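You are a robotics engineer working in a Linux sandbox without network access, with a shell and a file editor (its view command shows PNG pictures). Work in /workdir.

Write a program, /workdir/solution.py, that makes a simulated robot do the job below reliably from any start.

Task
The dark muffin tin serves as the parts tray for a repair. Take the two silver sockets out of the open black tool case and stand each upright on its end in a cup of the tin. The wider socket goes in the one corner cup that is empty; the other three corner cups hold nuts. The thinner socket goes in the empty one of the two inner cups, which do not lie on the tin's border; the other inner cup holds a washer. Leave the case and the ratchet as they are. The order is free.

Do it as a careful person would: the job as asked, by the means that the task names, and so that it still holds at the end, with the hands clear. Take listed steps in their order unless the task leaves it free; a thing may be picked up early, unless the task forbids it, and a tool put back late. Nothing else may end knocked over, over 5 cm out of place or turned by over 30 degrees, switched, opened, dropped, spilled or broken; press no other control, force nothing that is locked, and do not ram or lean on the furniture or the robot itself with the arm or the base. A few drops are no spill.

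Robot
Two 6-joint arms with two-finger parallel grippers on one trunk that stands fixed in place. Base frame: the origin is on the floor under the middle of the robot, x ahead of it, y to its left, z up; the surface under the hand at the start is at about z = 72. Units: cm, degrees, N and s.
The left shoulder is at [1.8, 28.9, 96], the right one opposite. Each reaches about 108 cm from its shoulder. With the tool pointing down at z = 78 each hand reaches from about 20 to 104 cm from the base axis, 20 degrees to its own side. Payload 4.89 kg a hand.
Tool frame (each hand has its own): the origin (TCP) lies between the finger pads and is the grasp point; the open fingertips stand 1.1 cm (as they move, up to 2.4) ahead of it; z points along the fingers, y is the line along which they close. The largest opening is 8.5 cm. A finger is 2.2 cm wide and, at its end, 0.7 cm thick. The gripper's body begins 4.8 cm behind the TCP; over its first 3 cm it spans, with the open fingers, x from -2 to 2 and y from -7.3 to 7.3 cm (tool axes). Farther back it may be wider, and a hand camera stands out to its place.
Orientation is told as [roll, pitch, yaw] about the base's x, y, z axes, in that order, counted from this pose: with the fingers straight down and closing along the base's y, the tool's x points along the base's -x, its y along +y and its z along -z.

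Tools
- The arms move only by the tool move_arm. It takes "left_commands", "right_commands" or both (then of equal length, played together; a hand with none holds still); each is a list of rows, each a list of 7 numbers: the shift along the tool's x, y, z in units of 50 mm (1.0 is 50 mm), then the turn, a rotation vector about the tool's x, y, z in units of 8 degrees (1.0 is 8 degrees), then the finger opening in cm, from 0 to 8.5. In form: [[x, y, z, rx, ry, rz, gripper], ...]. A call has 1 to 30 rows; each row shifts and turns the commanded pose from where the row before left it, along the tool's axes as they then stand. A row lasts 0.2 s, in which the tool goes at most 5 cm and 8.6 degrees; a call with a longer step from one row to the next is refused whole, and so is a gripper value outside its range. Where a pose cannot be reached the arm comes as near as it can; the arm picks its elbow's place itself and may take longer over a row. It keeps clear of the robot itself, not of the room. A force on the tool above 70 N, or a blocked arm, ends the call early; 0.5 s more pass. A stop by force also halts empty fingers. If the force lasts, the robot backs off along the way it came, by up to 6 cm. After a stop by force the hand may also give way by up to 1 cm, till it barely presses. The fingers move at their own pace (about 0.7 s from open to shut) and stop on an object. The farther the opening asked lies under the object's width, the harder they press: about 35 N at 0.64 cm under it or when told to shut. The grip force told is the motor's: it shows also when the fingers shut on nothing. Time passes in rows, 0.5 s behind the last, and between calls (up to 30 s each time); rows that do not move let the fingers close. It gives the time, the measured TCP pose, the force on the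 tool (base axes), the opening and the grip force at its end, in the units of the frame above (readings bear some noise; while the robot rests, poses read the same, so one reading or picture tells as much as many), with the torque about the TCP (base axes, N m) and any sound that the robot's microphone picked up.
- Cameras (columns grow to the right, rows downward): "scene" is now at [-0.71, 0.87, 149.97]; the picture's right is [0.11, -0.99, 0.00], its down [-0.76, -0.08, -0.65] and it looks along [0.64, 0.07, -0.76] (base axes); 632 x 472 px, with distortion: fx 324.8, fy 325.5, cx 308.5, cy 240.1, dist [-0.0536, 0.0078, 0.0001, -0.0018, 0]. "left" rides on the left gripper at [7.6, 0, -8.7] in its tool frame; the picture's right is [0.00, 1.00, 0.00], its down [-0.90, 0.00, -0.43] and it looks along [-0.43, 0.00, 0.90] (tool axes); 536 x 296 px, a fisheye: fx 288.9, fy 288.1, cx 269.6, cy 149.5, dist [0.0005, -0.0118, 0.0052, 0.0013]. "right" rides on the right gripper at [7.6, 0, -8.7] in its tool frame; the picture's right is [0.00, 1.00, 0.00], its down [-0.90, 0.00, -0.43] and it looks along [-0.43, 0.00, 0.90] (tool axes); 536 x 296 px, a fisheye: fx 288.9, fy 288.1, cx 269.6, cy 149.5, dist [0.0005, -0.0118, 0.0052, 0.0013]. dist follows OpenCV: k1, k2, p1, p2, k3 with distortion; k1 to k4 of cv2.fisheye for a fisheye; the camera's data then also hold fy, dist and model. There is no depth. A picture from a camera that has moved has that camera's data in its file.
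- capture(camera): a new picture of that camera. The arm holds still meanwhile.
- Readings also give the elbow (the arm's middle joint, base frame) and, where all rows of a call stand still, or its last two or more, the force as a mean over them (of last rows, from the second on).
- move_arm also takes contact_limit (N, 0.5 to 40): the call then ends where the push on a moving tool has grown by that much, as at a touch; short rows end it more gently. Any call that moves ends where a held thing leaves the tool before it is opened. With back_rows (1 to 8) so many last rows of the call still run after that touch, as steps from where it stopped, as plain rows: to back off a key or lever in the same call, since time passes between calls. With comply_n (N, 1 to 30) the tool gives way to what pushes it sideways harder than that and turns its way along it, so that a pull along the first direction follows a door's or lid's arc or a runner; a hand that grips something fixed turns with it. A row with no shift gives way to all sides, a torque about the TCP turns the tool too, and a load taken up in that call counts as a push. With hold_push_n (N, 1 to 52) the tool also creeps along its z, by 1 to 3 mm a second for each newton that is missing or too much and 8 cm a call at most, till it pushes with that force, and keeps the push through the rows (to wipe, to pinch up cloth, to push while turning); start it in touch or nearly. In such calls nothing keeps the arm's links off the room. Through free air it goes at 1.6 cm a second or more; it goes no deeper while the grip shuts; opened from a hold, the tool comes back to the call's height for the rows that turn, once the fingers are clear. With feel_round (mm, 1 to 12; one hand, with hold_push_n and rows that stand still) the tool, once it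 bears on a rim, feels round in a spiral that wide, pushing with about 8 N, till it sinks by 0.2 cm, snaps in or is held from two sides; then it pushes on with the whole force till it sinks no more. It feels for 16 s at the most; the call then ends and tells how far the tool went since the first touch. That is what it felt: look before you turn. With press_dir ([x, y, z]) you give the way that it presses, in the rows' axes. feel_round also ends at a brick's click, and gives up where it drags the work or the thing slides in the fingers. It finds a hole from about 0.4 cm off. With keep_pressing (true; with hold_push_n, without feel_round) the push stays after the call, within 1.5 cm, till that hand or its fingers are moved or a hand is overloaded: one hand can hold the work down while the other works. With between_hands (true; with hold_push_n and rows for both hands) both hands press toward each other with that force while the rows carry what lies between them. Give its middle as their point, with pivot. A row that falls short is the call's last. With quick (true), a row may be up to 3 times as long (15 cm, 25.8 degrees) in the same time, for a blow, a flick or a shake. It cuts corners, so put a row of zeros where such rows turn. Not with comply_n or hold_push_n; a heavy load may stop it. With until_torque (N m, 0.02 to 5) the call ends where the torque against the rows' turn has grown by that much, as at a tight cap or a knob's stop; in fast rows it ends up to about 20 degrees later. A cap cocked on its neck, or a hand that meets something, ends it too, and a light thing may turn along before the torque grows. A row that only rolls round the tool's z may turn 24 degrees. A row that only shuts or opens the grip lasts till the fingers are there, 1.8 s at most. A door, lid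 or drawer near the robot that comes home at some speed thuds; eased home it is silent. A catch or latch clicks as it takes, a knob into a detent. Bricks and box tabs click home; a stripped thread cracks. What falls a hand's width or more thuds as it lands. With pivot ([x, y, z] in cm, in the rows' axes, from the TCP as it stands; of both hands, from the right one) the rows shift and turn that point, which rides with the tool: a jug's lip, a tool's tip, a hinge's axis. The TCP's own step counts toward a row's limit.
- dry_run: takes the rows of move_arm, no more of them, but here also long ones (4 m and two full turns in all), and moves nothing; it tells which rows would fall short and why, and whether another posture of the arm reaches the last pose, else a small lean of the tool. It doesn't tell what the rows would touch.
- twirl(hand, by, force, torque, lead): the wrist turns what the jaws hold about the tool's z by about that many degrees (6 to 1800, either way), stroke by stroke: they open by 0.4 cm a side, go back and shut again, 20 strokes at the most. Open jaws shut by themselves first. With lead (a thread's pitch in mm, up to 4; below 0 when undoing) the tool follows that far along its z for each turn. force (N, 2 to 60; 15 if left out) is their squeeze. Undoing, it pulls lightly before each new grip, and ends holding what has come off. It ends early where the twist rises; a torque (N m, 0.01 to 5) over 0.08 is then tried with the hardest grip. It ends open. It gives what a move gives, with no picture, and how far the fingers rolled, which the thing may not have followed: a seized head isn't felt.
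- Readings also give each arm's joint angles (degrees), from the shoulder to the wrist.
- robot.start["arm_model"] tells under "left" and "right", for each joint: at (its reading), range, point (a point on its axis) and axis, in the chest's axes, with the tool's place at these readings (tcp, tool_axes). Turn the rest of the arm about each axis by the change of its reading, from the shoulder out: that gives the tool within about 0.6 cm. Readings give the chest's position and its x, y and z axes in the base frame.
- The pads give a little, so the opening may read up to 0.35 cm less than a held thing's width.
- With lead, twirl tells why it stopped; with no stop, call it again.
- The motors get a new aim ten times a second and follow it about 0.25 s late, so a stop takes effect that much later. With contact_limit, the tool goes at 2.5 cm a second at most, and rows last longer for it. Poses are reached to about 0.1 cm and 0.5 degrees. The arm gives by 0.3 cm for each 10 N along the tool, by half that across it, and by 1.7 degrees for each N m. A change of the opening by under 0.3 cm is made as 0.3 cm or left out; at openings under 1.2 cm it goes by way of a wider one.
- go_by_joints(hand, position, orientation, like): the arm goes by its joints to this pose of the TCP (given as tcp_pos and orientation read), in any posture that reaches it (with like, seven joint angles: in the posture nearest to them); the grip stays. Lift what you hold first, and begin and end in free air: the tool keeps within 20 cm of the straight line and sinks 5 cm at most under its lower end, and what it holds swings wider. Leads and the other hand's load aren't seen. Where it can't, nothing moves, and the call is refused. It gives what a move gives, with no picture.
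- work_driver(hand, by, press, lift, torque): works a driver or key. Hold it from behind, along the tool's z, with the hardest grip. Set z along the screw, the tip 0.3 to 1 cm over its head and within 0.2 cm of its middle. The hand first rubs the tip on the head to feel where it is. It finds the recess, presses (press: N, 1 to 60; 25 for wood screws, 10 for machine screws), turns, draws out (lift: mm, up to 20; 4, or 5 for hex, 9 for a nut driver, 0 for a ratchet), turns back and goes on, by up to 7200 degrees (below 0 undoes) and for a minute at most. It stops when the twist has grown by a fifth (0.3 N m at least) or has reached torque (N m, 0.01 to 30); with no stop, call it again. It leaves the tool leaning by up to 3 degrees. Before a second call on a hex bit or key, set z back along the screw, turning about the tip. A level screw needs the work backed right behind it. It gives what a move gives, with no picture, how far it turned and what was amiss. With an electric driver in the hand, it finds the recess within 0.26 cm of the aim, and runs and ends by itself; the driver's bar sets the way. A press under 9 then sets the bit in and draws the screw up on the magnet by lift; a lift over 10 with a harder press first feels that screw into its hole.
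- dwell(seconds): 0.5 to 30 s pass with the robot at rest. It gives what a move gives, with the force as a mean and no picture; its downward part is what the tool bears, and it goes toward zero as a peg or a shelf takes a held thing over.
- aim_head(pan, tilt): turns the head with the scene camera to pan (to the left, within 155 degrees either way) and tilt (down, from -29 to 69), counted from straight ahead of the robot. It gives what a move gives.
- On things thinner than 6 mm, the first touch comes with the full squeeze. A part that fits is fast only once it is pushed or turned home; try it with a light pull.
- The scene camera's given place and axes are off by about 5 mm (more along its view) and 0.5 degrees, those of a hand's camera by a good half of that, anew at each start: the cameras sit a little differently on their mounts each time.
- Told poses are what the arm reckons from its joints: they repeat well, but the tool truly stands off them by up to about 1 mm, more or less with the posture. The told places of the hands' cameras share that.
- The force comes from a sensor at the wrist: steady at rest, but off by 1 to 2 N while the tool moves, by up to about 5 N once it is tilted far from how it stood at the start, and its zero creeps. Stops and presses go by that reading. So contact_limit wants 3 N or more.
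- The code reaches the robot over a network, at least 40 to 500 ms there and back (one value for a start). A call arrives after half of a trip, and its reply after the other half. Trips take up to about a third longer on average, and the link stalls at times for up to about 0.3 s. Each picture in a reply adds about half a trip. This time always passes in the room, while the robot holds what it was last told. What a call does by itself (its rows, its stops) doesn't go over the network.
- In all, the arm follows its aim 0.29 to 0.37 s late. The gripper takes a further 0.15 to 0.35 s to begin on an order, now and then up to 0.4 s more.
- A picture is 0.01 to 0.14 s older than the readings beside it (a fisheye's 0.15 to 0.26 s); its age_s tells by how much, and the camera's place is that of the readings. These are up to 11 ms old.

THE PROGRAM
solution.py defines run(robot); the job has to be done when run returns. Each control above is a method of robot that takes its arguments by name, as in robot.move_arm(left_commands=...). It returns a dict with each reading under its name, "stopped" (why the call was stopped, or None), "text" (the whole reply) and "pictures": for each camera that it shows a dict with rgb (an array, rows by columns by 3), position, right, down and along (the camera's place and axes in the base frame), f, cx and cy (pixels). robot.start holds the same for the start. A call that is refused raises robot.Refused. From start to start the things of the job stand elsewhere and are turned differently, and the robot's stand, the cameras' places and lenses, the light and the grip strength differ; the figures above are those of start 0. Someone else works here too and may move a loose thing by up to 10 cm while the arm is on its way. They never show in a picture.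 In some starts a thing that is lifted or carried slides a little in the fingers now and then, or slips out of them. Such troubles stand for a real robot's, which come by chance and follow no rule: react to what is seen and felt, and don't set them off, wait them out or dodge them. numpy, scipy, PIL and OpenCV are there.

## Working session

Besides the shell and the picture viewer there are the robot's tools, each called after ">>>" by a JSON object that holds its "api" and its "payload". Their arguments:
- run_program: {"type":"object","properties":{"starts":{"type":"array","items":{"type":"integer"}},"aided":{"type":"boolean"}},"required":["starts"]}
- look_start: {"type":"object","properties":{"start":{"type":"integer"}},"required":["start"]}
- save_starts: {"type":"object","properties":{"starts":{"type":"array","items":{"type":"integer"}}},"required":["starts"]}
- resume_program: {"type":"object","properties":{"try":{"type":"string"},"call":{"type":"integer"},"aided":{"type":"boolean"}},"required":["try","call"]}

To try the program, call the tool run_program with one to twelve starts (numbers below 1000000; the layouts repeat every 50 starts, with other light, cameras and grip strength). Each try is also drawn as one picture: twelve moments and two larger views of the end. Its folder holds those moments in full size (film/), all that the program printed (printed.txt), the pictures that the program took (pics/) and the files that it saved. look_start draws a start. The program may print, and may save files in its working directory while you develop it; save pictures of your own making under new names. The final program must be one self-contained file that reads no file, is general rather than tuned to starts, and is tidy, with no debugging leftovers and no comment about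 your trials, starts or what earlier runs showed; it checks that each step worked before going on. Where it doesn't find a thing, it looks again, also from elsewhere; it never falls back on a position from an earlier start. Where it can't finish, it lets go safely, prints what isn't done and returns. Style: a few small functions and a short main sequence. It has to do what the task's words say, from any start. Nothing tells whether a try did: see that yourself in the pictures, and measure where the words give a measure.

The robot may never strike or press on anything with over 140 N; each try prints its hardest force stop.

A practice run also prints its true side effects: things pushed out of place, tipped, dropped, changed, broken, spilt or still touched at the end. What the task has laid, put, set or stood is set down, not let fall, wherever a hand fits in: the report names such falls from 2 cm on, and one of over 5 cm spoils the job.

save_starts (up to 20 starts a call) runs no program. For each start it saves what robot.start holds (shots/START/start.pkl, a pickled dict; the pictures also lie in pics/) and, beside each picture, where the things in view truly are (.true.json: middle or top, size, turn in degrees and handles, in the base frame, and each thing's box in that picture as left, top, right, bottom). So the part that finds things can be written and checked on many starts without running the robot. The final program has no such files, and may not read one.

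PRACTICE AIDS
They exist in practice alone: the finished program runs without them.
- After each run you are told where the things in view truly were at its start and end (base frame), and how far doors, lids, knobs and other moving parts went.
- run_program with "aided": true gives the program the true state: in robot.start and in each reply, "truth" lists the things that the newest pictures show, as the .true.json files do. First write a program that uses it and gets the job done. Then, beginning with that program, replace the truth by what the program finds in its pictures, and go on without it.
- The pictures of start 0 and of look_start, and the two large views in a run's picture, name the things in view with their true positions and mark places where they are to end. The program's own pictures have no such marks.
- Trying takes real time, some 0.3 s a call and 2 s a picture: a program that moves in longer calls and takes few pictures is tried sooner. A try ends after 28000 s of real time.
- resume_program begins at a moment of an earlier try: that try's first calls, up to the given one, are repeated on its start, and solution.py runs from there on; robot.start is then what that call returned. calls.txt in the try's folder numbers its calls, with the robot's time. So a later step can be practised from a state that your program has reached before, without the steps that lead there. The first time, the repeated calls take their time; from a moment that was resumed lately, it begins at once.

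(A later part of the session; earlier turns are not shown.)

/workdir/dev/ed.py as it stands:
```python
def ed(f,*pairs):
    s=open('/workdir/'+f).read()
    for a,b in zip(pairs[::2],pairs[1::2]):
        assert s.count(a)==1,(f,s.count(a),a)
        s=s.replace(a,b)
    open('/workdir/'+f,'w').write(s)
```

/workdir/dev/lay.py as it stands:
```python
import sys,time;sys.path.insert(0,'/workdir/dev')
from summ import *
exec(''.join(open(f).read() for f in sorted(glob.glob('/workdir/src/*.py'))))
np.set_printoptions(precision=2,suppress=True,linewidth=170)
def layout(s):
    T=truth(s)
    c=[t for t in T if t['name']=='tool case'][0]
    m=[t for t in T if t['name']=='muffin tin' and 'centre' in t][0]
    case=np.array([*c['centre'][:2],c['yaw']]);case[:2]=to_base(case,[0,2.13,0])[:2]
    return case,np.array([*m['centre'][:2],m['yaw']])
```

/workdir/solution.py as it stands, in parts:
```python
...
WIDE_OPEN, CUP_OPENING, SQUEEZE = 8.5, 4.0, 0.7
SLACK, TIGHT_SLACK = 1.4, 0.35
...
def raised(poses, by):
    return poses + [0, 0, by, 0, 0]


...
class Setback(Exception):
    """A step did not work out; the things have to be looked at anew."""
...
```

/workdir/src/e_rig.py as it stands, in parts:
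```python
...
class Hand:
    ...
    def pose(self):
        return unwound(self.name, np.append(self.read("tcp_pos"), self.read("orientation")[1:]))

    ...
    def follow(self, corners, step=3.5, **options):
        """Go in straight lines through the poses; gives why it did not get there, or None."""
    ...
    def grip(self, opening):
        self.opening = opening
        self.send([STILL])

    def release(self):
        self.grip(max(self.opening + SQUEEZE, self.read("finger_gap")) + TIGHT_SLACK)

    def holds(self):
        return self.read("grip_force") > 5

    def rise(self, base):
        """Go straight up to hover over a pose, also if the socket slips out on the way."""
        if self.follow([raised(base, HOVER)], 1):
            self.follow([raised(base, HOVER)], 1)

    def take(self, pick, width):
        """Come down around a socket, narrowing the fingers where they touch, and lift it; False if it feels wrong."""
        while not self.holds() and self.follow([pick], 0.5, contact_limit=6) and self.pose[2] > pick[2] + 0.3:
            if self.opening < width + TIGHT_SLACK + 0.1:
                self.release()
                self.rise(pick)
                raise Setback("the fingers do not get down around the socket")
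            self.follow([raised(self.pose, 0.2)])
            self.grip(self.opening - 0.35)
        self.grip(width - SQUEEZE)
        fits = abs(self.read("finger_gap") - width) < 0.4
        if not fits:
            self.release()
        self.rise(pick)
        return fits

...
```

```bash
cd /workdir; cat src/d1_view.py src/d2_find.py src/d3_sock.py src/d4_bench.py
```

```text
# ---------------------------------------------------------------- pictures

class View:
    """A picture that can be read at points of the base frame."""

    def __init__(self, picture, shift=0):
        self.picture = picture
        self.position = np.array(picture["position"]) + shift
        self.axes = np.array([picture[axis] for axis in ("right", "down", "along")])
        red, green, blue = cv2.split(cv2.GaussianBlur(np.float32(picture["rgb"]), (0, 0), 0.6) + 8)
        light, warmth = np.log((red + green + blue) / 3), np.log(red / blue)
        self.layers = {"light": light, "white": np.log(blue),
                       "black": np.clip(np.minimum(0.55 - warmth, 4.7 - light) / 0.3, -1, 1)}

    def pixels(self, points):
        lens = self.picture
        x, y, z = np.moveaxis((points - self.position) @ self.axes.T, -1, 0)
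        k, r = [*lens.get("dist", []), 0, 0, 0, 0, 0], np.hypot(x, y) + 1e-9
        if lens.get("model") == "fisheye":
            angle = np.arctan2(r, z)
            scale = angle * np.polyval([k[3], k[2], k[1], k[0], 1], angle ** 2) / r
            u, v = x * scale, y * scale
        else:
            x, y, r = np.array([x, y, r]) / np.maximum(z, r / 2)
            scale = np.polyval([k[4], k[1], k[0], 1], r ** 2) + 2 * k[2] * y + 2 * k[3] * x
            u, v = x * scale + k[3] * r ** 2, y * scale + k[2] * r ** 2
        return lens["f"] * u + lens["cx"], lens.get("fy", lens["f"]) * v + lens["cy"]

    def at(self, points, layer="light"):
        """The layer's values at the points; NaN where they are not in the picture."""
        return ndimage.map_coordinates(self.layers[layer], self.pixels(points)[::-1], order=1, cval=np.nan)

    def blank_out(self, corners):
        """Take what lies behind a convex thing for unseen."""
        hull = cv2.convexHull(np.int32(np.stack(self.pixels(corners), -1)))
        for layer in self.layers.values():
            cv2.fillConvexPoly(layer, hull, np.nan)


def grid(*ranges):
    """All combinations of the ranges' values, one to a row."""
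    return np.stack(np.meshgrid(*ranges, indexing="ij"), -1).reshape(-1, len(ranges)) * 1.0


def climb(score, guess, spans, rounds=6, count=5):
    """The best-scoring values and their score, found on ever finer grids around a guess."""
    offsets = grid(*[np.linspace(-span, span, count) for span in spans])
    for scale in 0.5 ** np.arange(rounds):
        trials = guess + scale * offsets
        scores = score(trials)
        guess = trials[scores.argmax()]
    return guess, scores.max()


def contrast(bright, dark, scale):
    """From -1 to 1, how far the first values exceed the second; 0 where either is unseen."""
    return np.nan_to_num(np.tanh((bright - dark) / scale))


def mount_error(picture, pose):
    """How far a hand's camera sits off its told place, from the pale edges of the open fingers."""
    view, axes = View(picture), tool_axes(pose)
    edges = np.vstack([grid(1.1, (4.37, 5), np.linspace(-2.4, -0.4, 6)), grid(1.1, np.linspace(4.5, 4.85, 6), -2.67)])
    inward = np.repeat([[0, 1, 0], [0, -1, 0], [0, 0, 1.5]], 6, 0)

    def light(shifts, depth):
        points = np.vstack([(edges + depth * inward) * [1, side, 1] for side in (-1, 1)])
        return view.at(pose[:3] + (points - shifts[:, None]) @ axes)

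    def fit(shifts):
        return sum(contrast(light(shifts, depth), light(shifts, -depth), 0.8).mean(-1) for depth in (0.03, 0.12))

    shift, quality = climb(fit, np.zeros(3), [0.8, 0.6, 1.1], 5, 13)
    return shift if quality > 0.9 else np.zeros(3)


def hand_view(picture, pose, gap, error):
    """A hand camera's view with its place corrected and the fingers blanked out."""
    axes, half, tip = tool_axes(pose), gap / 2, 2.55 - 1.3 * (gap / 8.5) ** 3
    view = View(picture, error @ axes)
    pad = np.vstack([grid((-1.3, 1.2), (half - 0.1, half + 1), tip), grid((-1.3, 1.2), (half - 0.1, half + 1.8), -4)])
    links = grid((-2, 1.6), (half - 0.3, half + 4.2), (tip - 4.2, -8))
    for part, side in product((pad, links), (-1, 1)):
        view.blank_out(pose[:3] + part * [1, side, 1] @ axes)
    return view


# ---------------------------------------------------------------- finding the case and the tin

def circle(radius, count=16):
    angles = np.linspace(0, 2 * np.pi, count, endpoint=False)
    return radius * np.stack([np.cos(angles), np.sin(angles), 0 * angles], -1)


def disc(radius):
    return np.vstack([circle(share * radius, round(40 * share)) for share in np.linspace(0.1, 1, 7)])


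def outline(half, z):
    """Points along the sides of a level rectangle."""
    along = np.linspace(-0.88, 0.88, 9)
    return at_height(np.vstack([grid(along, (-1, 1)), grid((-1, 1), along)]) * half, z)


def peaks(rating):
    """The flat indices of a map's local maxima, the highest first."""
    found = np.flatnonzero(rating == ndimage.maximum_filter(rating, 9))
    return found[np.argsort(-rating.flat[found])]


def search(parts, centre, reach, step):
    """The few places around a centre where a pattern fits best.

    Each part of the pattern is a function that rates points, with its points at one height.
    """
    side, yaws = np.arange(-reach, reach, step), np.arange(-180, 180, 4)
    area = centre[:2] + grid(side, side)
    maps = [np.float32(rate(at_height(area, points[0, 2]))).reshape(len(side), -1) / len(points)
            for rate, points in parts]
    totals = np.array([sum(np.roll(rating, -shift, (0, 1)) for rating, (_, points) in zip(maps, parts)
                           for shift in np.rint(points @ turned(yaw)[:2].T / step).astype(int)) for yaw in yaws])
    return np.column_stack([area, yaws[totals.argmax(0).flat]])[peaks(totals.max(0))[:5]]


def blackness(views, points):
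    return np.nan_to_num([view.at(points, "black") for view in views])


def cup_likeness(views, centres, width, count):
    outer, inner = (centres[..., None, :] + circle(CUP_RADIUS + way * width, count) for way in (1, -1))
    return np.max([contrast(view.at(outer), view.at(inner), 0.2).mean(-1) for view in views], 0)


def fit_tin(views, guess):
    """The tin's place, from the rims of its cups, and how well they fit."""
    def fit(places):
        return cup_likeness(views, to_base(places, at_height(CUPS, TIN_RIM)), width, 32).mean(-1)

    for width in (0.4, 0.15):
        guess, quality = climb(fit, guess, np.array([3, 3, 8]) * width, 4)
    return guess, quality


def find_tin(views, centre, reach):
    """The tin's place, with its y pointing away from the robot, and how well it fits."""
    cups = (lambda centres: cup_likeness(views, centres, 0.45, 12), at_height(CUPS, TIN_RIM))
    place = search([cups], centre, reach, 0.5)[0]
    return fit_tin(views, place + [0, 0, 180 * (to_local(place, np.zeros(3))[1] > 0)])


def on_lid(points):
    """Points given across, up and through the lid, in the case's frame."""
    return Rotation.from_euler("x", 90 - LID_LEAN, degrees=True).apply(points) + LID_CENTRE


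def case_edges(grown):
    return np.vstack([outline(CASE_HALF + grown, CASE_RIM + grown), outline(CASE_HALF + grown, TABLE - grown)]
                     + [on_lid(outline(CASE_HALF + grown, way * (1.25 + grown))) for way in (-1, 1)])


def fit_case(views, guess):
    """The case's place, from its black edges against the room, and how well they fit."""
    def fit(places):
        inside, outside = (blackness(views, to_base(places, case_edges(way * width - 0.1))) for way in (-1, 1))
        return (inside - outside).mean((0, 2))

    for width in (0.8, 0.25):
        guess, quality = climb(fit, guess, np.array([2, 2, 6]) * width, 4)
    return guess, quality


def find_case(views, centre, reach, tin):
    """The case's place, from its black tray and lid, and how well it fits."""
    def solid(points):
        on_tin = within(tin, TIN_HALF, points) & (points[:, 2] <= CASE_RIM)
        seen = blackness(views, points)
        return np.where(on_tin, -1, (seen.mean(0) + seen.min(0)) / 2)

    lid = [(lambda points: solid(points) / 2, on_lid(grid(np.linspace(-16, 16, 9), up, 0))) for up in (-8, 10)]
    around = (lambda points: -blackness(views, points).min(0), outline(CASE_HALF + 1.5, CASE_RIM))
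    places = search(lid + [(solid, outline(CASE_HALF - 1.5, CASE_RIM)), around], centre, reach, 1)
    return max((fit_case(views, place) for place in places), key=itemgetter(1))


def find_ratchet(views, case):
    """The ratchet's place: bright cap, collar, neck and head in a line on the case's black floor."""
    def black(points):
        darker = [contrast(level + 0.55, view.at(points), 0.3) for view, level in zip(views, levels)]
        return np.where(within(case, CASE_HALF, points), np.mean(darker, 0), 1)

    def fit(places):
        return black(to_base(places, dark)).mean(-1) - black(to_base(places, bright)).mean(-1)

    floor = to_base(case, grid(np.linspace(-14, 14, 9), np.linspace(-9, 9, 7), CASE_FLOOR))
    levels = [np.nanmedian(np.append(view.at(floor), 0)) for view in views]
    bright = grid((-9.4, -8.6, -1, 0, 1.5, 3, 4.5, 6, 7, 9.3), (-0.4, 0.4), CASE_FLOOR + 2)
    dark = at_height(np.vstack([grid((-10.8, -6, -3, 10.8), 0), grid((-9, -5, 0, 3, 5), (-1.8, 1.8))]), CASE_FLOOR + 2)
    guesses = search([(lambda points: -black(points), bright), (black, dark)], case, 24, 0.4)
    return climb(fit, guesses[0], (0.5, 0.5, 4), 3)


# ---------------------------------------------------------------- finding the sockets

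def all_round(contrasts):
    """A rating of an outline that is high only if none of its parts is missing."""
    return (contrasts.mean(-1) + contrasts.min(-1)) / 2


def fit_standing(view, name, spot):
    """How well a standing socket fits near a spot on the ground, by the evenly bright rim of its top."""
    def fit(centres):
        tops = at_height(centres, spot[2] + LENGTH)[:, None]
        bore, rim, inside, outside, around = (view.at(tops + circle(share * RADIUS[name], 24), "white")
                                              for share in (0.55, 0.82, 0.92, 1.08, 1.22))
        edge = 0.7 * contrast(rim, around, 0.5) + 0.3 * contrast(inside, outside, 0.4)
        uneven = rim.std(-1) + np.maximum((bore - rim).mean(-1), 0)
        return all_round(edge.reshape(-1, 8, 3).mean(-1)) - 1.5 * np.nan_to_num(uneven, nan=1)

    centre, quality = climb(fit, spot[:2], (1, 1), 3, 15)
    hollow = view.at(at_height(centre, spot[2] + LENGTH) + disc(0.8 * RADIUS[name]), "white").std() > 0.2
    return quality, Socket(name, at_height(centre, spot[2] + LENGTH / 2), UPRIGHT if hollow else INVERTED)


def fit_lying(view, name, spot, share=1):
    """How well a lying socket fits near a spot on the ground, by a bright band along this share of its back."""
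    radius = RADIUS[name]

    def fit(places):
        def white(along=np.linspace(-1.1, 1.1, 5), across=np.linspace(-0.45, 0.45, 4)):
            points = grid(along, across, 1.7) * [share, radius, radius] + [0, 0, spot[2]]
            return view.at(to_base(places, points), "white").reshape(len(places), len(along), -1)

        band = white()
        ends = contrast(band[:, ::4], white(along=(-1.6, 1.6)), 0.6).mean(2)
        sides = contrast(band.mean(2, keepdims=True), white(across=(-1.1, 1.1)), 0.6).mean(1)
        return all_round(np.hstack([ends, sides])) - np.nan_to_num(band.std(1), nan=1).mean(1)

    places = grid(*spot[:2, None] + np.linspace(-0.8, 0.8, 7), range(0, 180, 12))
    (*centre, yaw), quality = climb(fit, places[fit(places).argmax()], (0.2, 0.2, 8), 3)
    return quality, Socket(name, at_height(centre, spot[2] + radius), LYING, yaw)


def bright_spots(view, centre, reach, height, known):
    """The spots over a ground's height where something small shines beside the known things, the brightest first."""
    side = np.arange(-reach, reach, 0.25)
    area = at_height(centre[:2] + grid(side, side), height + 2.2)
    white = np.nan_to_num(view.at(area, "white"), nan=3)
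    white[room(known, area) < 0.1] = np.percentile(white, 40)
    filled = ndimage.grey_closing(white.reshape(len(side), -1), 7)
    shine = ndimage.gaussian_filter(filled - ndimage.grey_opening(filled, 14), 2.5)
    return [area[peak] for peak in peaks(shine) if shine.flat[peak] > 0.15]


def fit_socket(view, name, spot, by_wall):
    """How well the named socket fits near a spot on the ground, and how it stands or lies there.

    One that points at a wall, or leans on it, mirrors the wall and so looks shorter.
    """
    standing = max((fit_standing(view, kind, spot) for kind in RADIUS), key=first)
    lying = max((fit_lying(view, name, spot, share) for share in ((1, 0.75) if by_wall else (1,))), key=first)
    quality, socket = standing if standing[0] > 0.7 * lying[0] else lying
    return quality * (socket.name == name), socket


def facing(socket, way):
    """The lying socket with its yaw toward that end which points more or less this way."""
    return socket._replace(yaw=socket.yaw + 180 * ((way @ turned(socket.yaw))[0] < 0))


def shows_bore(view, socket):
    """Whether the end of a lying socket to which its yaw points has a dark hole."""
    face = disc(RADIUS[socket.name])[:, ::-1]
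    faces = face[face[:, 2] < 0.2 * RADIUS[socket.name]] + grid(LENGTH / 2 + np.linspace(-0.2, 0.2, 5), 0, 0)[:, None]
    dark, light = np.percentile(view.at(socket.centre + faces @ turned(socket.yaw).T, "white"), (12, 70), axis=1)
    return (light - dark).min() > 0.43


def holds_metal(view, cup):
    return np.ptp(np.percentile(view.at(at_height(cup, CUP_FLOOR + 0.6) + disc(2), "white"), (30, 90))) > 0.85


# ---------------------------------------------------------------- what is known of the table

class Setback(Exception):
    """A step did not work out; the things have to be looked at anew."""


class Bench:
    """Where the things were last seen, each socket's cup, the transfers tried and the sightings that deceived."""

    def __init__(self):
        self.case = self.tin = self.ratchet = None
        self.sockets, self.goals, self.tried, self.mistaken = {}, {}, [], []

    def cups(self, numbers):
        """Where the middle of a socket is that stands in each of these cups."""
        return to_base(self.tin, at_height(CUPS[numbers], CUP_FLOOR + LENGTH / 2))

    def small_parts(self):
        """Where the nuts and the washer lie."""
        filled = [cup for cup in CORNER_CUPS + INNER_CUPS if cup not in self.goals.values()]
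        return at_height(self.cups(filled), CUP_FLOOR + 0.6)

    def is_home(self, name):
        socket = self.sockets.get(name)
        return bool(socket) and socket.posture == UPRIGHT and norm(socket.centre - self.cups(self.goals[name])) < 1.7

    def tools(self, but):
        """The ratchet and the sockets, but for a named one, as obstacles."""
        sockets = [box(np.zeros(3), socket.centre, (1, 1, 1.3)) for name, socket in self.sockets.items() if name != but]
        return sockets if self.ratchet is None else sockets + [ratchet_obstacle(self.ratchet)]

    def obstacles(self, but=None):
        """All that is known to be in the way, and the table behind the tin, where things may be stacked."""
        if self.case is None:
            return []
        behind_tin = box(self.tin, (0, 29.5, TABLE), (19, 13, 12))
        return [*case_obstacles(self.case), tin_obstacle(self.tin), behind_tin, *self.tools(but)]

    def cup_around(self, socket):
        """The middle, at the socket's height, of the cup that it is in, or None."""
        cup = min(at_height(self.cups(slice(None)), socket.centre[2]), key=lambda cup: norm(cup - socket.centre))
        return cup if norm(cup - socket.centre) < 2.5 else None

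    def aim_for(self, socket):
        """Within a cup the fingers only fit in the middle, and gather the socket there."""
        cup = self.cup_around(socket)
        return socket if cup is None else socket._replace(centre=cup)

    def plan(self, socket):
        """The socket's next transfer."""
        cup, obstacles = self.cups(self.goals[socket.name]), self.obstacles(socket.name)
        rests = to_base(self.case, grid(np.linspace(-13.5, 13.5, 7), (-8, -4, 0, 4), CASE_FLOOR + LENGTH / 2))
        rests = rests[room(obstacles, rests) > 2.2]
        transfer = min(plan_transfer(self.aim_for(socket), cup, rests, obstacles, self.tried),
                       plan_drag(socket, obstacles, self.tried), key=first)
        if transfer.cost == np.inf or room(obstacles, cup) < 2.2:
            raise Setback(f"no hand can bring the {socket.name} socket to its cup")
        return transfer

    def lookouts(self):
        """Where to search, and from what height: the case and the tin, around them, and the case from close by."""
        halves = [to_base(place, [x, 0, CASE_RIM]) for place in (self.case, self.tin) for x in (-9, 9)]
        around = at_height((self.case + self.tin) / 2, CASE_RIM) + circle(28, 6)
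        nooks = to_base(self.case, grid((-13, 0, 13), (8, -8), CASE_RIM))
        return [*product([*halves, *around], [MIDDLE]), *product(nooks, [LOW])]

    def is_other_thing(self, view, socket):
        """Whether what looks like this socket is some other known thing, or lies behind one."""
        sight = view.position - socket.centre - [0, 0, 1]

        def hides(points):
            return (norm(np.cross(np.reshape(points, (-1, 3)) - view.position, sight)) < 1.5 * norm(sight)).any()

        others = ([other for other in self.sockets.values() if other.name != socket.name]
                  + [other for other in self.mistaken if other.name == socket.name])
        return (ratchet_obstacle(self.ratchet)(socket.centre) < 0.3
                or not room(self.obstacles(socket.name), view.position - np.linspace(0, 0.85 * sight, 30)).all()
                or hides([other.centre + [0, 0, 1] for other in others])
                or socket.posture != LYING and hides(self.small_parts()))

    def candidates(self, view, name, centre, reach, least):
        """What looks like the named socket around a centre, the likeliest first; glare on the table may deceive."""
        found = []
        for height in (CUP_FLOOR, TIN_RIM):
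            for spot in bright_spots(view, centre, reach, height, self.tools(name)):
                spot = at_height(spot, ground(self.case, self.tin, name, spot))
                if abs(spot[2] - height) < 1:
                    in_bare_cup = spot[2] == CUP_FLOOR and norm(self.small_parts() - spot).min() > CUP_RADIUS
                    by_wall = in_bare_cup or room(case_obstacles(self.case), spot) < 2.2
                    quality, socket = fit_socket(view, name, spot, by_wall)
                    found.append((quality - 0.17 * (spot[2] == TABLE), socket))
        found.sort(key=lambda fit: 0.2 * (fit[1].posture == LYING) - fit[0])
        return [socket for quality, socket in found if quality > least and not self.is_other_thing(view, socket)]

    def recognise(self, view, name, centre):
        """Note and give the socket as a close view shows it, at or around where it should be; else None."""
        self.sockets.pop(name, None)
        found = self.candidates(view, name, centre, 16, 0.45)
        found.sort(key=lambda socket: socket.posture == LYING and norm(socket.centre - centre) > 2)
        return self.sockets.setdefault(name, found[0]) if found else None

    def refute(self, socket):
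        """Note that what looked like this socket does not feel like it; while both lie, they look alike."""
        self.mistaken.append(socket)
        if all(known.posture == LYING for known in self.sockets.values()):
            self.sockets = {OTHER[name]: known._replace(name=OTHER[name]) for name, known in self.sockets.items()}
```

```bash
cd /workdir; cat dev/build.sh dev/resume.py dev/ed.py; ls dev; ls runs | tail -20; cat dev/log.py 2>/dev/null | head -80
```

```text
cd /workdir
case $1 in
 clean) cat src/*.py > solution.py;;
 log) cat src/*.py dev/log.py > solution.py;;
 *) (cat src/*.py dev/log.py; sed "s/MODE_LIST/'$1'.split(',')/" dev/stress.py) > solution.py;;
esac
python -c "import solution"
_bi = Bench.__init__
def _init(self):
    _bi(self); self.goals = {'wide': 0, 'thin': 4}
Bench.__init__ = _init
def ed(f,*pairs):
    s=open('/workdir/'+f).read()
    for a,b in zip(pairs[::2],pairs[1::2]):
        assert s.count(a)==1,(f,s.count(a),a)
        s=s.replace(a,b)
    open('/workdir/'+f,'w').write(s)
a_head_old.py
aided.py
b_geom_old.py
base.py
brief.py
build.sh
c_plan_old.py
c_plan_old2.py
clean_022.py
clean_027.py
data.py
deep.py
drop.py
ed.py
feas.py
feas2.py
feas3.py
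kept.py
kin0.py
lay.py
lid.py
log.py
m0.png
m10.png
m20.png
miss.py
mont.py
pics.py
plantest.py
probe.py
real.py
rect.py
resume.py
stress.py
summ.py
summ2.py
t1.py
t10.py
t11.py
t12.py
t13.py
t14.py
t15.py
t16.py
t17.py
t18.py
t19.py
t2.py
t20.py
t21.py
t3.py
t30.py
t31.py
t32.py
t33.py
t34.py
t35.py
t36.py
t37.py
t38.py
t39.py
t4.py
t40.py
t41.py
t42.py
t43.py
t5.py
t6.py
t7.py
t8.py
t9.py
v.png
v1.png
v2.png
025_start110
025_start117
026_start103
026_start120
026_start122
026_start123
027_start174
027_start175
027_start176
027_start177
027_start178
027_start179
027_start180
027_start181
027_start182
027_start183
027_start184
027_start185
028_start174
029_start174


import pickle as _pickle, time as _time
np.set_printoptions(precision=2, suppress=True, linewidth=170)
import builtins as _b
def print(*a):
    if str(a[0]).startswith('Looking again'): a = ('SETBACK', a[0][15:])
    with open('log.txt', 'a') as f: _b.print(*a, file=f)
import sys as _sys
class Logged:
    def __init__(s, robot):
        for h in SIDES:
            if h not in (robot.start.get('pictures') or {}):
                robot.start['pictures'] = {**(robot.start.get('pictures') or {}), **robot.capture(camera=h)['pictures']}
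        if 'left_tcp_pos' not in robot.start: robot.start.update({k: v for k, v in robot.dwell(seconds=0.5).items() if k != 'pictures'})
        s.r = robot; s.start = robot.start; s.Refused = robot.Refused; s.n = 0; s.now = dict(robot.start); s.truth = {}; s.tag = ''
        s.note(robot.start)
        for h in SIDES:
            np.save(f'mount_{h}.npy', Hand(robot, h).mount_error)
    def note(s, rep):
        for t in rep.get('truth') or []:
            if 'centre' not in t or t['name'] not in ('socket', 'tool case', 'muffin tin', 'ratchet', 'washer'): continue
            k = t['name']
            if k == 'socket': k = 'wide' if min(t['size']) > 2.1 else 'thin'
            old = s.truth.get(k)
            if old and (np.abs(np.subtract(old['centre'], t['centre'])).max() > 0.15 or abs(old.get('tilt', 0) - t.get('tilt', 0)) > 2):
                print('      TRUTH', k, t['centre'], t.get('yaw'), 'tilt', t.get('tilt'))
            s.truth[k] = t
    def move_arm(s, **kw):
        rep = s.r.move_arm(**kw); s.now.update(rep)
        h = 'left' if 'left_commands' in kw else 'right'
        extra = [l for l in rep['text'].split('\n') if not l.startswith(('t:', 'left_', 'right_', 'chest', 'head pan', 'left joints allow', 'right joints allow'))]
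        print('   ', rep['t'], s.stack()[-3:], h[0], len(kw[h + '_commands']), rep[h + '_tcp_pos'], rep[h + '_orientation'], 'F', rep[h + '_force'], 'gap', rep[h + '_finger_gap'], rep[h + '_grip_force'], [e[:150] for e in extra] or '')
        s.note(rep)
        return rep
    def stack(s):
        f = _sys._getframe(2); names = []
        while f and f.f_code.co_name != 'run':
            if f.f_code.co_name not in ('send', 'look', '<listcomp>', '<genexpr>', 'bring_home', 'follow'): names.append(f.f_code.co_name)
            f = f.f_back
        return names[::-1]
    def capture(s, camera):
        rep = s.r.capture(camera=camera); s.note(rep); s.tag = '-'.join(s.stack()).replace('_', '')
        d = dict(pic=rep['pictures'][camera], truth=rep.get('truth'), known=dict(s.truth), now={k: v for k, v in s.now.items() if k not in ('pictures', 'truth', 'arm_model', 'text')}, cam=camera, tag=s.tag)
        _pickle.dump(d, open(f'cap_{s.n:03d}_{camera}_{s.tag}.pkl', 'wb')); print('    cap', s.n, camera, s.tag); s.n += 1
        return rep
    def __getattr__(s, k):
        return getattr(s.r, k)
def _traced(f, label):
    def g(*a, **k):
        t = _time.process_time(); r = f(*a, **k); print(label, r, '%.1fs' % (_time.process_time() - t)); return r
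    return g
find_tin = _traced(find_tin, 'TIN'); find_case = _traced(find_case, 'CASE'); find_ratchet = _traced(find_ratchet, 'RATCHET')
Bench.candidates = _traced(Bench.candidates, 'CAND'); shows_bore = _traced(shows_bore, 'BORE')
_pt = Bench.plan
def _plan(self, socket):
    t = _time.process_time(); r = _pt(self, socket); print('PLAN', socket, 'loc', to_local(self.case, socket.centre)[:2], r, '%.1fs' % (_time.process_time() - t)); return r
Bench.plan = _plan
_aim = aim
def aim(hand, put, tin):
    r = _aim(hand, put, tin); print('AIM', (r - put)[:2]); return r
_run = run
def run(robot):
    _run(Logged(robot))
```

```bash
cd /workdir; ls runs/029_start174 | head -20; cat dev/brief.py | head -40; sed -n 1,200p runs/029_start174/log.txt | cut -c1-220 | tail -32
```

```text
calls.txt
cap_000_scene_survey-glance.pkl
cap_001_left_survey-glance-lookdown.pkl
cap_002_right_survey-glance-lookdown.pkl
cap_003_left_survey-lookdown.pkl
cap_004_left_survey-lookdown.pkl
cap_005_right_survey-lookdown.pkl
cap_006_left_findsockets-lookdown.pkl
cap_007_left_findsockets-examine-lookdown.pkl
cap_008_left_findsockets-lookdown.pkl
cap_009_right_findsockets-lookdown.pkl
cap_010_right_findsockets-examine-lookdown.pkl
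cap_011_right_moveon-lookalong.pkl
cap_012_right_moveon-approach-lookpast.pkl
film
film.png
log.txt
mount_left.npy
mount_right.npy
pics
import sys,re
args=sys.argv[1:];keys=('PLAN','BORE','DROP','SETBACK','The ','Not done');full=False
if args[0]=='-v':args=args[1:];keys+=('TIN','CAND')
if args[0]=='-q':args=args[1:];keys=('DROP','SETBACK','The ','Not done')
for r in args:
    print('==',r);last=None
    for l in open(r+'/log.txt'):
        l=l.strip()
        if l.startswith('TRUTH'):
            last=l;continue
        if l.startswith(keys) or 'leant' in l or 'left the tool' in l or ('stopped' in l and ('as much as' not in l or 'set_down' not in l)):
            if last and not l.startswith(('PLAN','AIM','QUAL','The ')):print('     ',last)
            last=None
            l=re.sub(r'np.float64|array|Socket|Transfer|name=|centre=|hand=|spot=\S*\(\[.*?\]\),|[()\']|the force on the tool changed by as much as was ','',l);l=re.sub(r'(\.\d\d)\d+',r'\1',l);l=re.sub(r' +',' ',l)
            l=re.sub(r'posture=|, the commanded.*|; the comm.*|socket |\[move_on, |\[pick_up, |stopped in row|hand: the held thing|width=','',l).replace(' ,',',').replace('. ]',']').replace('[ ','[').replace('.,',',').replace(', ',' ');l=re.sub(r'(\.\d)\d',r'\1',l)
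            if 'left the tool' in l and 'SETBACK' in l:continue
            if 'left the tool' in l:l='SLIP '+l[:60]
            if l.startswith('BORE'):print(l[5],end=' ');continue
            print(l[:170])
    346.9 ['go', 'park', 'travel'] l 17 [47.98, 54.91, 114.11] [-0.1, -20.0, -54.9] F [-1.3, -0.5, -1.0] gap 8.53 0.0 
    352.9 ['look_down', 'go', 'travel'] r 25 [88.46, -11.68, 99.34] [-0.2, 29.9, -97.6] F [-0.2, 0.5, 1.6] gap 8.53 0.1 
    cap 9 right findsockets-lookdown
CAND [Socket(name='thin', centre=array([99.05, -6.74, 73.26]), posture='lying', yaw=np.float64(109.0))] 0.7s
    356.3 ['look_down', 'go', 'travel'] r 6 [94.18, -9.52, 88.15] [0.2, 33.8, -94.2] F [-0.1, 1.5, 1.3] gap 8.53 0.1 
    cap 10 right findsockets-examine-lookdown
CAND [Socket(name='thin', centre=array([98.99, -6.75, 73.26]), posture='lying', yaw=np.float64(109.0))] 0.5s
    365.1 ['look_along', 'go', 'travel'] r 30 [89.72, -21.71, 85.46] [0.1, 9.1, 96.7] F [-0.8, -0.5, -0.2] gap 8.53 0.2 
    368.5 ['look_along', 'go', 'travel'] r 12 [95.53, -20.34, 85.0] [-0.4, 6.2, 165.3] F [-0.9, 0.2, -0.6] gap 8.53 0.0 
    cap 11 right moveon-lookalong
BORE False 0.0s
PLAN Socket(name='thin', centre=array([98.99, -6.75, 73.26]), posture='lying', yaw=np.float64(109.0)) loc [-18.56  28.97] Transfer(cost=np.float64(47.668009032561635), hand='right', width=2.6, spot=array([0.05, 0.  , 2.1
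    381.9 ['look_past', 'go', 'travel'] r 26 [97.11, -8.28, 87.39] [-0.1, -17.4, 10.4] F [-0.4, 0.0, -0.2] gap 8.53 0.1 
    cap 12 right moveon-approach-lookpast
CAND [Socket(name='thin', centre=array([99.05, -7.  , 73.26]), posture='lying', yaw=np.float64(108.0))] 0.6s
    384.9 ['approach', 'go', 'travel'] r 4 [98.27, -7.22, 81.83] [-0.2, -20.1, 17.9] F [0.3, 0.2, 0.3] gap 4.03 0.1 
    388.2 ['move_on', 'take'] r 16 [98.33, -7.16, 77.13] [-0.1, -20.1, 17.8] F [0.4, 0.0, 1.6] gap 4.03 0.0 ["stopped in row 13 (right hand): the force on the tool changed by as much as was asked; the commanded pose now 
    389.8 ['move_on', 'take'] r 3 [98.3, -7.2, 77.33] [0.4, -19.8, 17.6] F [-0.4, 0.3, 0.0] gap 4.03 0.0 
    391.8 ['move_on', 'take', 'grip'] r 1 [98.31, -7.19, 77.34] [0.4, -19.8, 17.6] F [-0.3, 0.3, 0.1] gap 3.63 0.1 
    393.3 ['move_on', 'take'] r 7 [98.25, -7.14, 77.13] [0.0, -19.6, 17.8] F [0.4, -0.1, 1.4] gap 3.63 0.5 ["stopped in row 3 (right hand): the force on the tool changed by as much as was asked; the commanded pose now li
    394.9 ['move_on', 'take'] r 3 [98.24, -7.14, 77.34] [-0.2, -20.0, 18.2] F [0.3, 0.4, 0.2] gap 3.63 0.1 
    396.8 ['move_on', 'take', 'grip'] r 1 [98.24, -7.14, 77.33] [-0.2, -20.0, 18.2] F [0.6, 0.3, -0.1] gap 3.36 0.1 
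    398.6 ['move_on', 'take'] r 7 [98.29, -7.24, 76.31] [-0.1, -19.9, 18.1] F [0.0, 0.1, -1.2] gap 3.28 0.0 ["stopped in row 5 (right hand): the force on the tool changed by as much as was asked; the commanded pose now l
    400.2 ['move_on', 'take'] r 3 [98.24, -7.2, 76.66] [-0.2, -20.0, 18.1] F [1.4, -1.4, 0.2] gap 3.32 0.0 
    402.2 ['move_on', 'take', 'grip'] r 1 [98.26, -7.11, 76.66] [-0.2, -20.0, 18.1] F [-0.2, 0.0, -0.1] gap 3.0 0.0 
    404.1 ['move_on', 'take'] r 5 [98.3, -7.19, 75.8] [0.3, -20.2, 17.9] F [0.5, 0.3, -0.4] gap 2.92 0.0 ["stopped in row 5 (right hand): the force on the tool changed by as much as was asked; the commanded pose now lies
    405.8 ['take', 'release', 'grip'] r 1 [98.28, -7.14, 75.91] [0.3, -20.2, 18.0] F [0.3, 2.0, -0.2] gap 4.03 0.0 
    408.4 ['move_on', 'take', 'rise'] r 8 [98.25, -7.18, 81.75] [0.3, -20.2, 17.9] F [-0.1, 0.2, -0.6] gap 4.03 0.0 
SETBACK the fingers do not get down around the socket.
    414.3 ['park', 'travel'] r 24 [47.89, -54.76, 114.2] [-0.1, -20.0, 54.8] F [-0.1, 0.5, 1.0] gap 4.03 0.0 
Not done: the thin socket does not stand in its cup.
Not done: the wide socket does not stand in its cup.
```

```bash
cd /workdir; python - <<'E'
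import sys; sys.path.insert(0,'dev')
from ed import ed
ed('src/e_rig.py','''        while not self.holds() and self.follow([pick], 0.5, contact_limit=6) and self.pose[2] > pick[2] + 0.3:
            if self.opening < width + TIGHT_SLACK + 0.1:
                self.release()
                self.rise(pick)
                raise Setback("the fingers do not get down around the socket")
            self.follow([raised(self.pose, 0.2)])
            self.grip(self.opening - 0.35)
        self.grip(width - SQUEEZE)
''','''        while not self.holds() and self.follow([pick], 0.5, contact_limit=6):
            if self.pose[2] < pick[2] + 0.3 or self.opening < width + TIGHT_SLACK + 0.1:
                break
            self.follow([raised(self.pose, 0.2)])
            self.grip(self.opening - 0.35)
        if self.pose[2] > pick[2] + 1 and not self.holds():
            self.rise(pick)
            raise Setback("the fingers do not get down around the socket")
        self.grip(width - SQUEEZE)
''')
E
sh dev/build.sh log; cat dev/resume.py >> solution.py; cat >> solution.py <<'E'
ROUNDS = 4
RADIUS = {"thin": 0.86, "wide": 1.25}
E
python -c "import solution"
```

```text
(no output)
```

>>> {"api": "resume_program", "payload": {"try": "027_start174", "call": 84, "aided": true}}

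```text
start 174: the program ran to its end; ended at 713 s after 148 calls; force stops 0; side effects: none; picture: runs/030_start174/film.png
truly, at the start (base frame, cm): socket middle [61.8, 5.6, 74.1], turned -163.0 degrees; muffin tin top [87.4, -7.3, 72.4], turned -45.0 degrees; socket middle [80.0, 11.3, 74.1], turned -163.0 degrees; tool case middle [71.9, 17.3, 74.2], turned -163.0 degrees; ratchet middle [71.4, 19.1, 74.4], turned -163.0 degrees; tool case lid middle [77.1, 0.6, 88.3], turned to 100.0 degrees (shut 0.0, open 100.0); charging cable middle [60.1, 51.2, 72.3]; test page button middle [60.6, 63.5, 86.5], slid to -0.0 (shut 0.0, open 0.2); printer cable middle [41.2, 47.4, 72.3]; phone charger middle [51.6, 61.5, 73.4], turned -25.0 degrees; nut middle [104.4, -24.3, 72.8], turned -45.0 degrees
truly, at the end (base frame, cm): socket middle [59.3, 8.0, 74.0], turned 146.0 degrees; socket middle [62.1, 6.1, 73.6], turned 111.0 degrees; tool case middle [71.9, 17.3, 74.2], turned -163.0 degrees; ratchet middle [71.4, 19.1, 74.4], turned -163.0 degrees; test page button middle [60.6, 63.5, 86.5], slid to -0.0 (shut 0.0, open 0.2); scanner lid middle [70.4, 77.4, 90.6], turned to -0.0 degrees (shut 0.0, open 80.0); phone charger middle [51.6, 61.5, 73.4], turned -25.0 degrees; printer cable middle [41.2, 47.4, 72.3]; charging cable middle [60.1, 51.2, 72.3]; printer middle [69.3, 76.4, 80.6], turned -45.0 degrees
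truly, parts that move: tool case lid turns from 0 (shut) to 100 (open) degrees: 100 at the start, 100 to 100 on the way, 100 at the end; test page button slides from 0 (shut) to 2 (open) mm: -0 at the start, -0 to -0 on the way, -0 at the end; copy button slides from 0 (shut) to 2 (open) mm: -0 at the start, -0 to -0 on the way, -0 at the end; printer power button slides from 0 (shut) to 2 (open) mm: -0 at the start, -0 to -0 on the way, -0 at the end; scanner lid turns from 0 (shut) to 80 (open) degrees: -0 at the start, -0 to -0 on the way, -0 at the end
```

```bash
cd /workdir; python dev/brief.py runs/030_start174 | cut -c1-200
```

```text
== runs/030_start174
F PLAN thin [98.9 -6.7 73.2] lying yaw=109.0 loc [-18.4 29.0] cost=47.3 right 2.6 pick=[98.2 -7.2 75.2 -20 19] put=[58.2 15.6 75.6 -20 -75] 6.1s
388.0 take] r 16 [98.3 -7.2 77.1] [0.2 -20.2 19.1] F [0.0 0.1 1.7] gap 4.0 0.5 [" 12 right hand: asked
393.0 take] r 7 [98.3 -7.1 77.1] [0.0 -20.3 18.9] F [0.2 0.1 0.7] gap 3.6 0.6 [" 3 right hand: asked
398.3 take] r 7 [98.3 -7.2 76.3] [0.1 -19.8 18.8] F [0.9 -0.3 -0.4] gap 3.2 0.0 [" 5 right hand: asked
403.8 take] r 5 [98.3 -7.2 75.7] [-0.4 -19.8 18.9] F [1.2 0.5 0.0] gap 2.8 0.1 [" 5 right hand: asked
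      TRUTH thin [99.1, -7.0, 79.2] 18.0 tilt 90
SLIP 410.8 carry travel] r 30 [91.1 -8.2 91.9] [-0.2 -21.1 27.4] 
      TRUTH thin [93.8, -13.0, 73.2] -49.0 tilt 90
PLAN wide [68.3 8.9 74.1 ] upright yaw=0 loc [5.9 4.7] cost=13.7 left 2.5 pick=[68.3 8.9 76.3 0 -65] put=[61.6 20.1 76.3 0 -65] 2.9s
      TRUTH wide [68.3, 8.9, 80.7] -163.0 tilt 1
SLIP 491.8 carry travel] l 9 [62.5 18.5 82.6] [0.2 -0.5 -65.1] F 
      TRUTH wide [61.2, 10.2, 74.0] 148.0 tilt 90
T PLAN thin [93.7 -12.8 73.2] lying yaw=220.0 loc [-11.6 33.2] cost=27.4 right 1.7 pick=[92.1 -13.4 75.1 -25 40] put=[63.6 8.9 75.6 46.5 170] 5.2s
560.8 take] r 15 [92.3 -13.5 77.1] [0.1 -25.2 40.8] F [0.9 0.9 2.5] gap 3.9 0.1 [" 12 right hand: asked
565.9 take] r 7 [92.2 -13.5 77.1] [-0.4 -25.2 41.0] F [-0.1 0.8 1.2] gap 3.6 0.1 [" 4 right hand: asked
571.0 take] r 7 [92.3 -13.4 76.8] [0.2 -25.2 40.7] F [1.1 2.2 1.5] gap 3.1 0.0 [" 4 right hand: asked
576.3 take] r 6 [92.3 -13.4 76.4] [0.1 -25.4 41.3] F [0.2 0.9 0.2] gap 2.9 0.2 [" 4 right hand: asked
581.8 take] r 6 [92.2 -13.4 75.6] [0.3 -25.4 40.6] F [0.2 1.1 1.4] gap 2.4 0.2 [" 6 right hand: asked
PLAN thin [64.9 8.7 74.1 ] upright yaw=0 loc [9.2 3.8] cost=7.3 right 1.7 pick=[64.1 8.7 75.8 35 180] put=[98.4 -7.6 75.4 35 -120] 2.7s
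      TRUTH thin [64.9, 8.8, 80.5] 59.0 tilt 1
SLIP 638.4 carry travel] r 30 [62.1 5.0 89.6] [-0.5 38.1 167.8] F
      TRUTH thin [62.0, 6.1, 73.6] 110.0 tilt 90
F PLAN wide [61.1 10.2 74.0] lying yaw=237.0 loc [12.4 1.4] cost=22.3 left 2.5 pick=[61.1 10.2 75.8 0 57] put=[69.4 10.1 75.8 0 -60] 6.3s
      TRUTH wide [60.9, 10.4, 74.0] 148.0 tilt 90
SLIP 706.2 take rise] l 9 [61.0 10.4 80.9] [0.0 0.1 57.8] F [0.2 
      TRUTH wide [59.3, 8.0, 74.0] 146.0 tilt 90
SETBACK the wide has slipped.
Not done: the thin does not stand in its cup.
Not done: the wide does not stand in its cup.
```

```bash
cd /workdir; for r in runs/*_start1[5-8]*; do f=$r/printed.txt; [ -f $f ] && echo "$(basename $r) n=$(grep -c 'Looking again' $f) slips=$(grep -c -E 'slipped|left the tool' $f) $(grep -c 'Not done' $f)"; done | awk '{printf "%s | ", $0} NR%3==0 {print ""}'; echo; cat dev/t43.py; cat dev/kept.py dev/real.py
```

```text
004_start15 n=0 slips=0 0 | 005_start17 n=0 slips=0 0 | 013_start16 n=0 slips=0 0 | 
022_start150 n=1 slips=0 0 | 022_start151 n=0 slips=0 0 | 022_start152 n=0 slips=0 0 | 
022_start153 n=0 slips=0 0 | 022_start154 n=0 slips=0 0 | 022_start155 n=0 slips=0 0 | 
022_start156 n=1 slips=0 0 | 022_start157 n=1 slips=0 0 | 022_start158 n=0 slips=0 0 | 
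022_start159 n=8 slips=6 0 | 022_start160 n=1 slips=0 0 | 022_start161 n=1 slips=0 0 | 
023_start162 n=1 slips=1 0 | 023_start163 n=11 slips=0 0 | 023_start164 n=1 slips=0 0 | 
023_start165 n=25 slips=6 2 | 023_start166 n=1 slips=0 0 | 023_start167 n=60 slips=3 1 | 
023_start168 n=0 slips=0 0 | 023_start169 n=1 slips=0 0 | 023_start170 n=1 slips=1 0 | 
023_start171 n=5 slips=4 0 | 023_start172 n=0 slips=0 0 | 023_start173 n=1 slips=1 0 | 
024_start163 n=0 slips=0 0 | 024_start165 n=0 slips=0 0 | 024_start167 n=0 slips=0 0 | 
027_start174 n=45 slips=1 1 | 027_start175 n=0 slips=0 0 | 027_start176 n=1 slips=0 0 | 
027_start177 n=0 slips=0 0 | 027_start178 n=0 slips=0 0 | 027_start179 n=0 slips=0 0 | 
027_start180 n=0 slips=0 0 | 027_start181 n=1 slips=0 0 | 027_start182 n=0 slips=0 0 | 
027_start183 n=26 slips=9 1 | 027_start184 n=0 slips=0 0 | 027_start185 n=2 slips=1 0 | 
028_start174 n=0 slips=0 0 | 029_start174 n=0 slips=0 0 | 030_start174 n=0 slips=0 0 | 

exec(open('/workdir/dev/kept.py').read());exec(open('/workdir/dev/real.py').read())
b=bench(33);P=np.array([77.9,-11.3,72.86]);R=[]
for t,f,v in kept('keep/183'):
    if 700<t<1030 and v.position[2]<102:
        c=b.candidates(v,'thin',v.position+v.axes[2]*25,16,.45);print(int(t),[(s.posture[0],*to_local(b.tin,s.centre).round(1).tolist()) for s in c[:1]],end=' ')
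    if t<1000 or norm(v.position-P)>48 or np.isnan(v.at(P+circle(2))).any():continue
    l=(v.position-P)@turned(b.tin[2]);a=np.degrees(np.arctan2(-l[0],l[2]))
    if a<3:continue
    c=[s for s in b.candidates(v,'thin',P,16,.28) if norm(s.centre-P)<4]
    sp=[s for s in bright_spots(v,P,16,CUP_FLOOR,b.tools('thin')) if norm((s-P)[:2])<1.7]
    q,s=fit_lying(v,'thin',at_height(P,TABLE))
    R.append((a,'a%.0f d%.0f sp%d q%.2f e%.1f c%d'%(a,norm(l),len(sp),q,norm(s.centre-P),len(c))))
print();print(' | '.join(r for a,r in sorted(R)))
exec(open('/workdir/dev/data.py').read())
import json
def kept(r):
    T=[float(l.split()[1]) for l in open(r+'/calls.txt') if 'capture' in l]
    d=r+'/p' if os.path.exists(r+'/p') else r+'/pics'
    def load(f):
        p=json.load(open(f[:-3]+'json'));p['rgb']=cv2.imread(f)[:,:,::-1].copy()
        if 'scene' in f:return p,None
        A=np.array([p[a] for a in ('right','down','along')]);ax=CAMERA_AXES.T@A
        pitch=np.degrees(np.arcsin(ax[0,2]));yaw=np.degrees(np.arctan2(-ax[1,0],ax[1,1]))
        return p,np.array([*(np.array(p['position'])-CAMERA@ax),pitch,yaw])
    M={h:mount_error(*load(f'{d}/000_{h}.png')) for h in SIDES}
    F=[f for f in sorted(glob.glob(d+'/*.png'),key=lambda f:int(f.split('/')[-1].split('_')[0])) if '/000_' not in f]
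    for t,f in zip(T,F):
        p,pose=load(f)
        if pose is None:continue
        yield t,f.split('/')[-1][:-4],hand_view(p,pose,8.5,M['left' if 'left' in f else 'right'])
def bench_for(r):
    b=Bench();b.case,b.tin,b.ratchet=world(next(caps(r+'/cap_005*')))
    b.goals={'wide':0,'thin':4}
    return b
def crop(v,p,n=40,z=3,g=.7):
    u,w=map(int,v.pixels(np.array(p,float)));im=np.pad(v.picture['rgb'],((n,n),(n,n),(0,0)))[w:w+2*n,u:u+2*n]
    return cv2.resize((255*(im/255)**g).astype(np.uint8),None,fx=z,fy=z,interpolation=cv2.INTER_CUBIC)
exec(open('/workdir/dev/lay.py').read())
def bench(s):
    b=Bench();b.case,b.tin=layout(s);T=truth(s)
    b.tin=b.tin+[0,0,180*(to_local(b.tin,np.zeros(3))[1]>0)]
    b.ratchet=np.array([*to_base(b.case,[0,-4,0])[:2],b.case[2]])
    G=[int(norm(b.cups(slice(None))-t['top']).argmin()) for t in T if t['name']=='muffin tin' and 'top' in t]
    b.goals={'wide':([g for g in G if g in CORNER_CUPS]+[0])[0],'thin':([g for g in G if g in INNER_CUPS]+[4])[0]}
    return b
```

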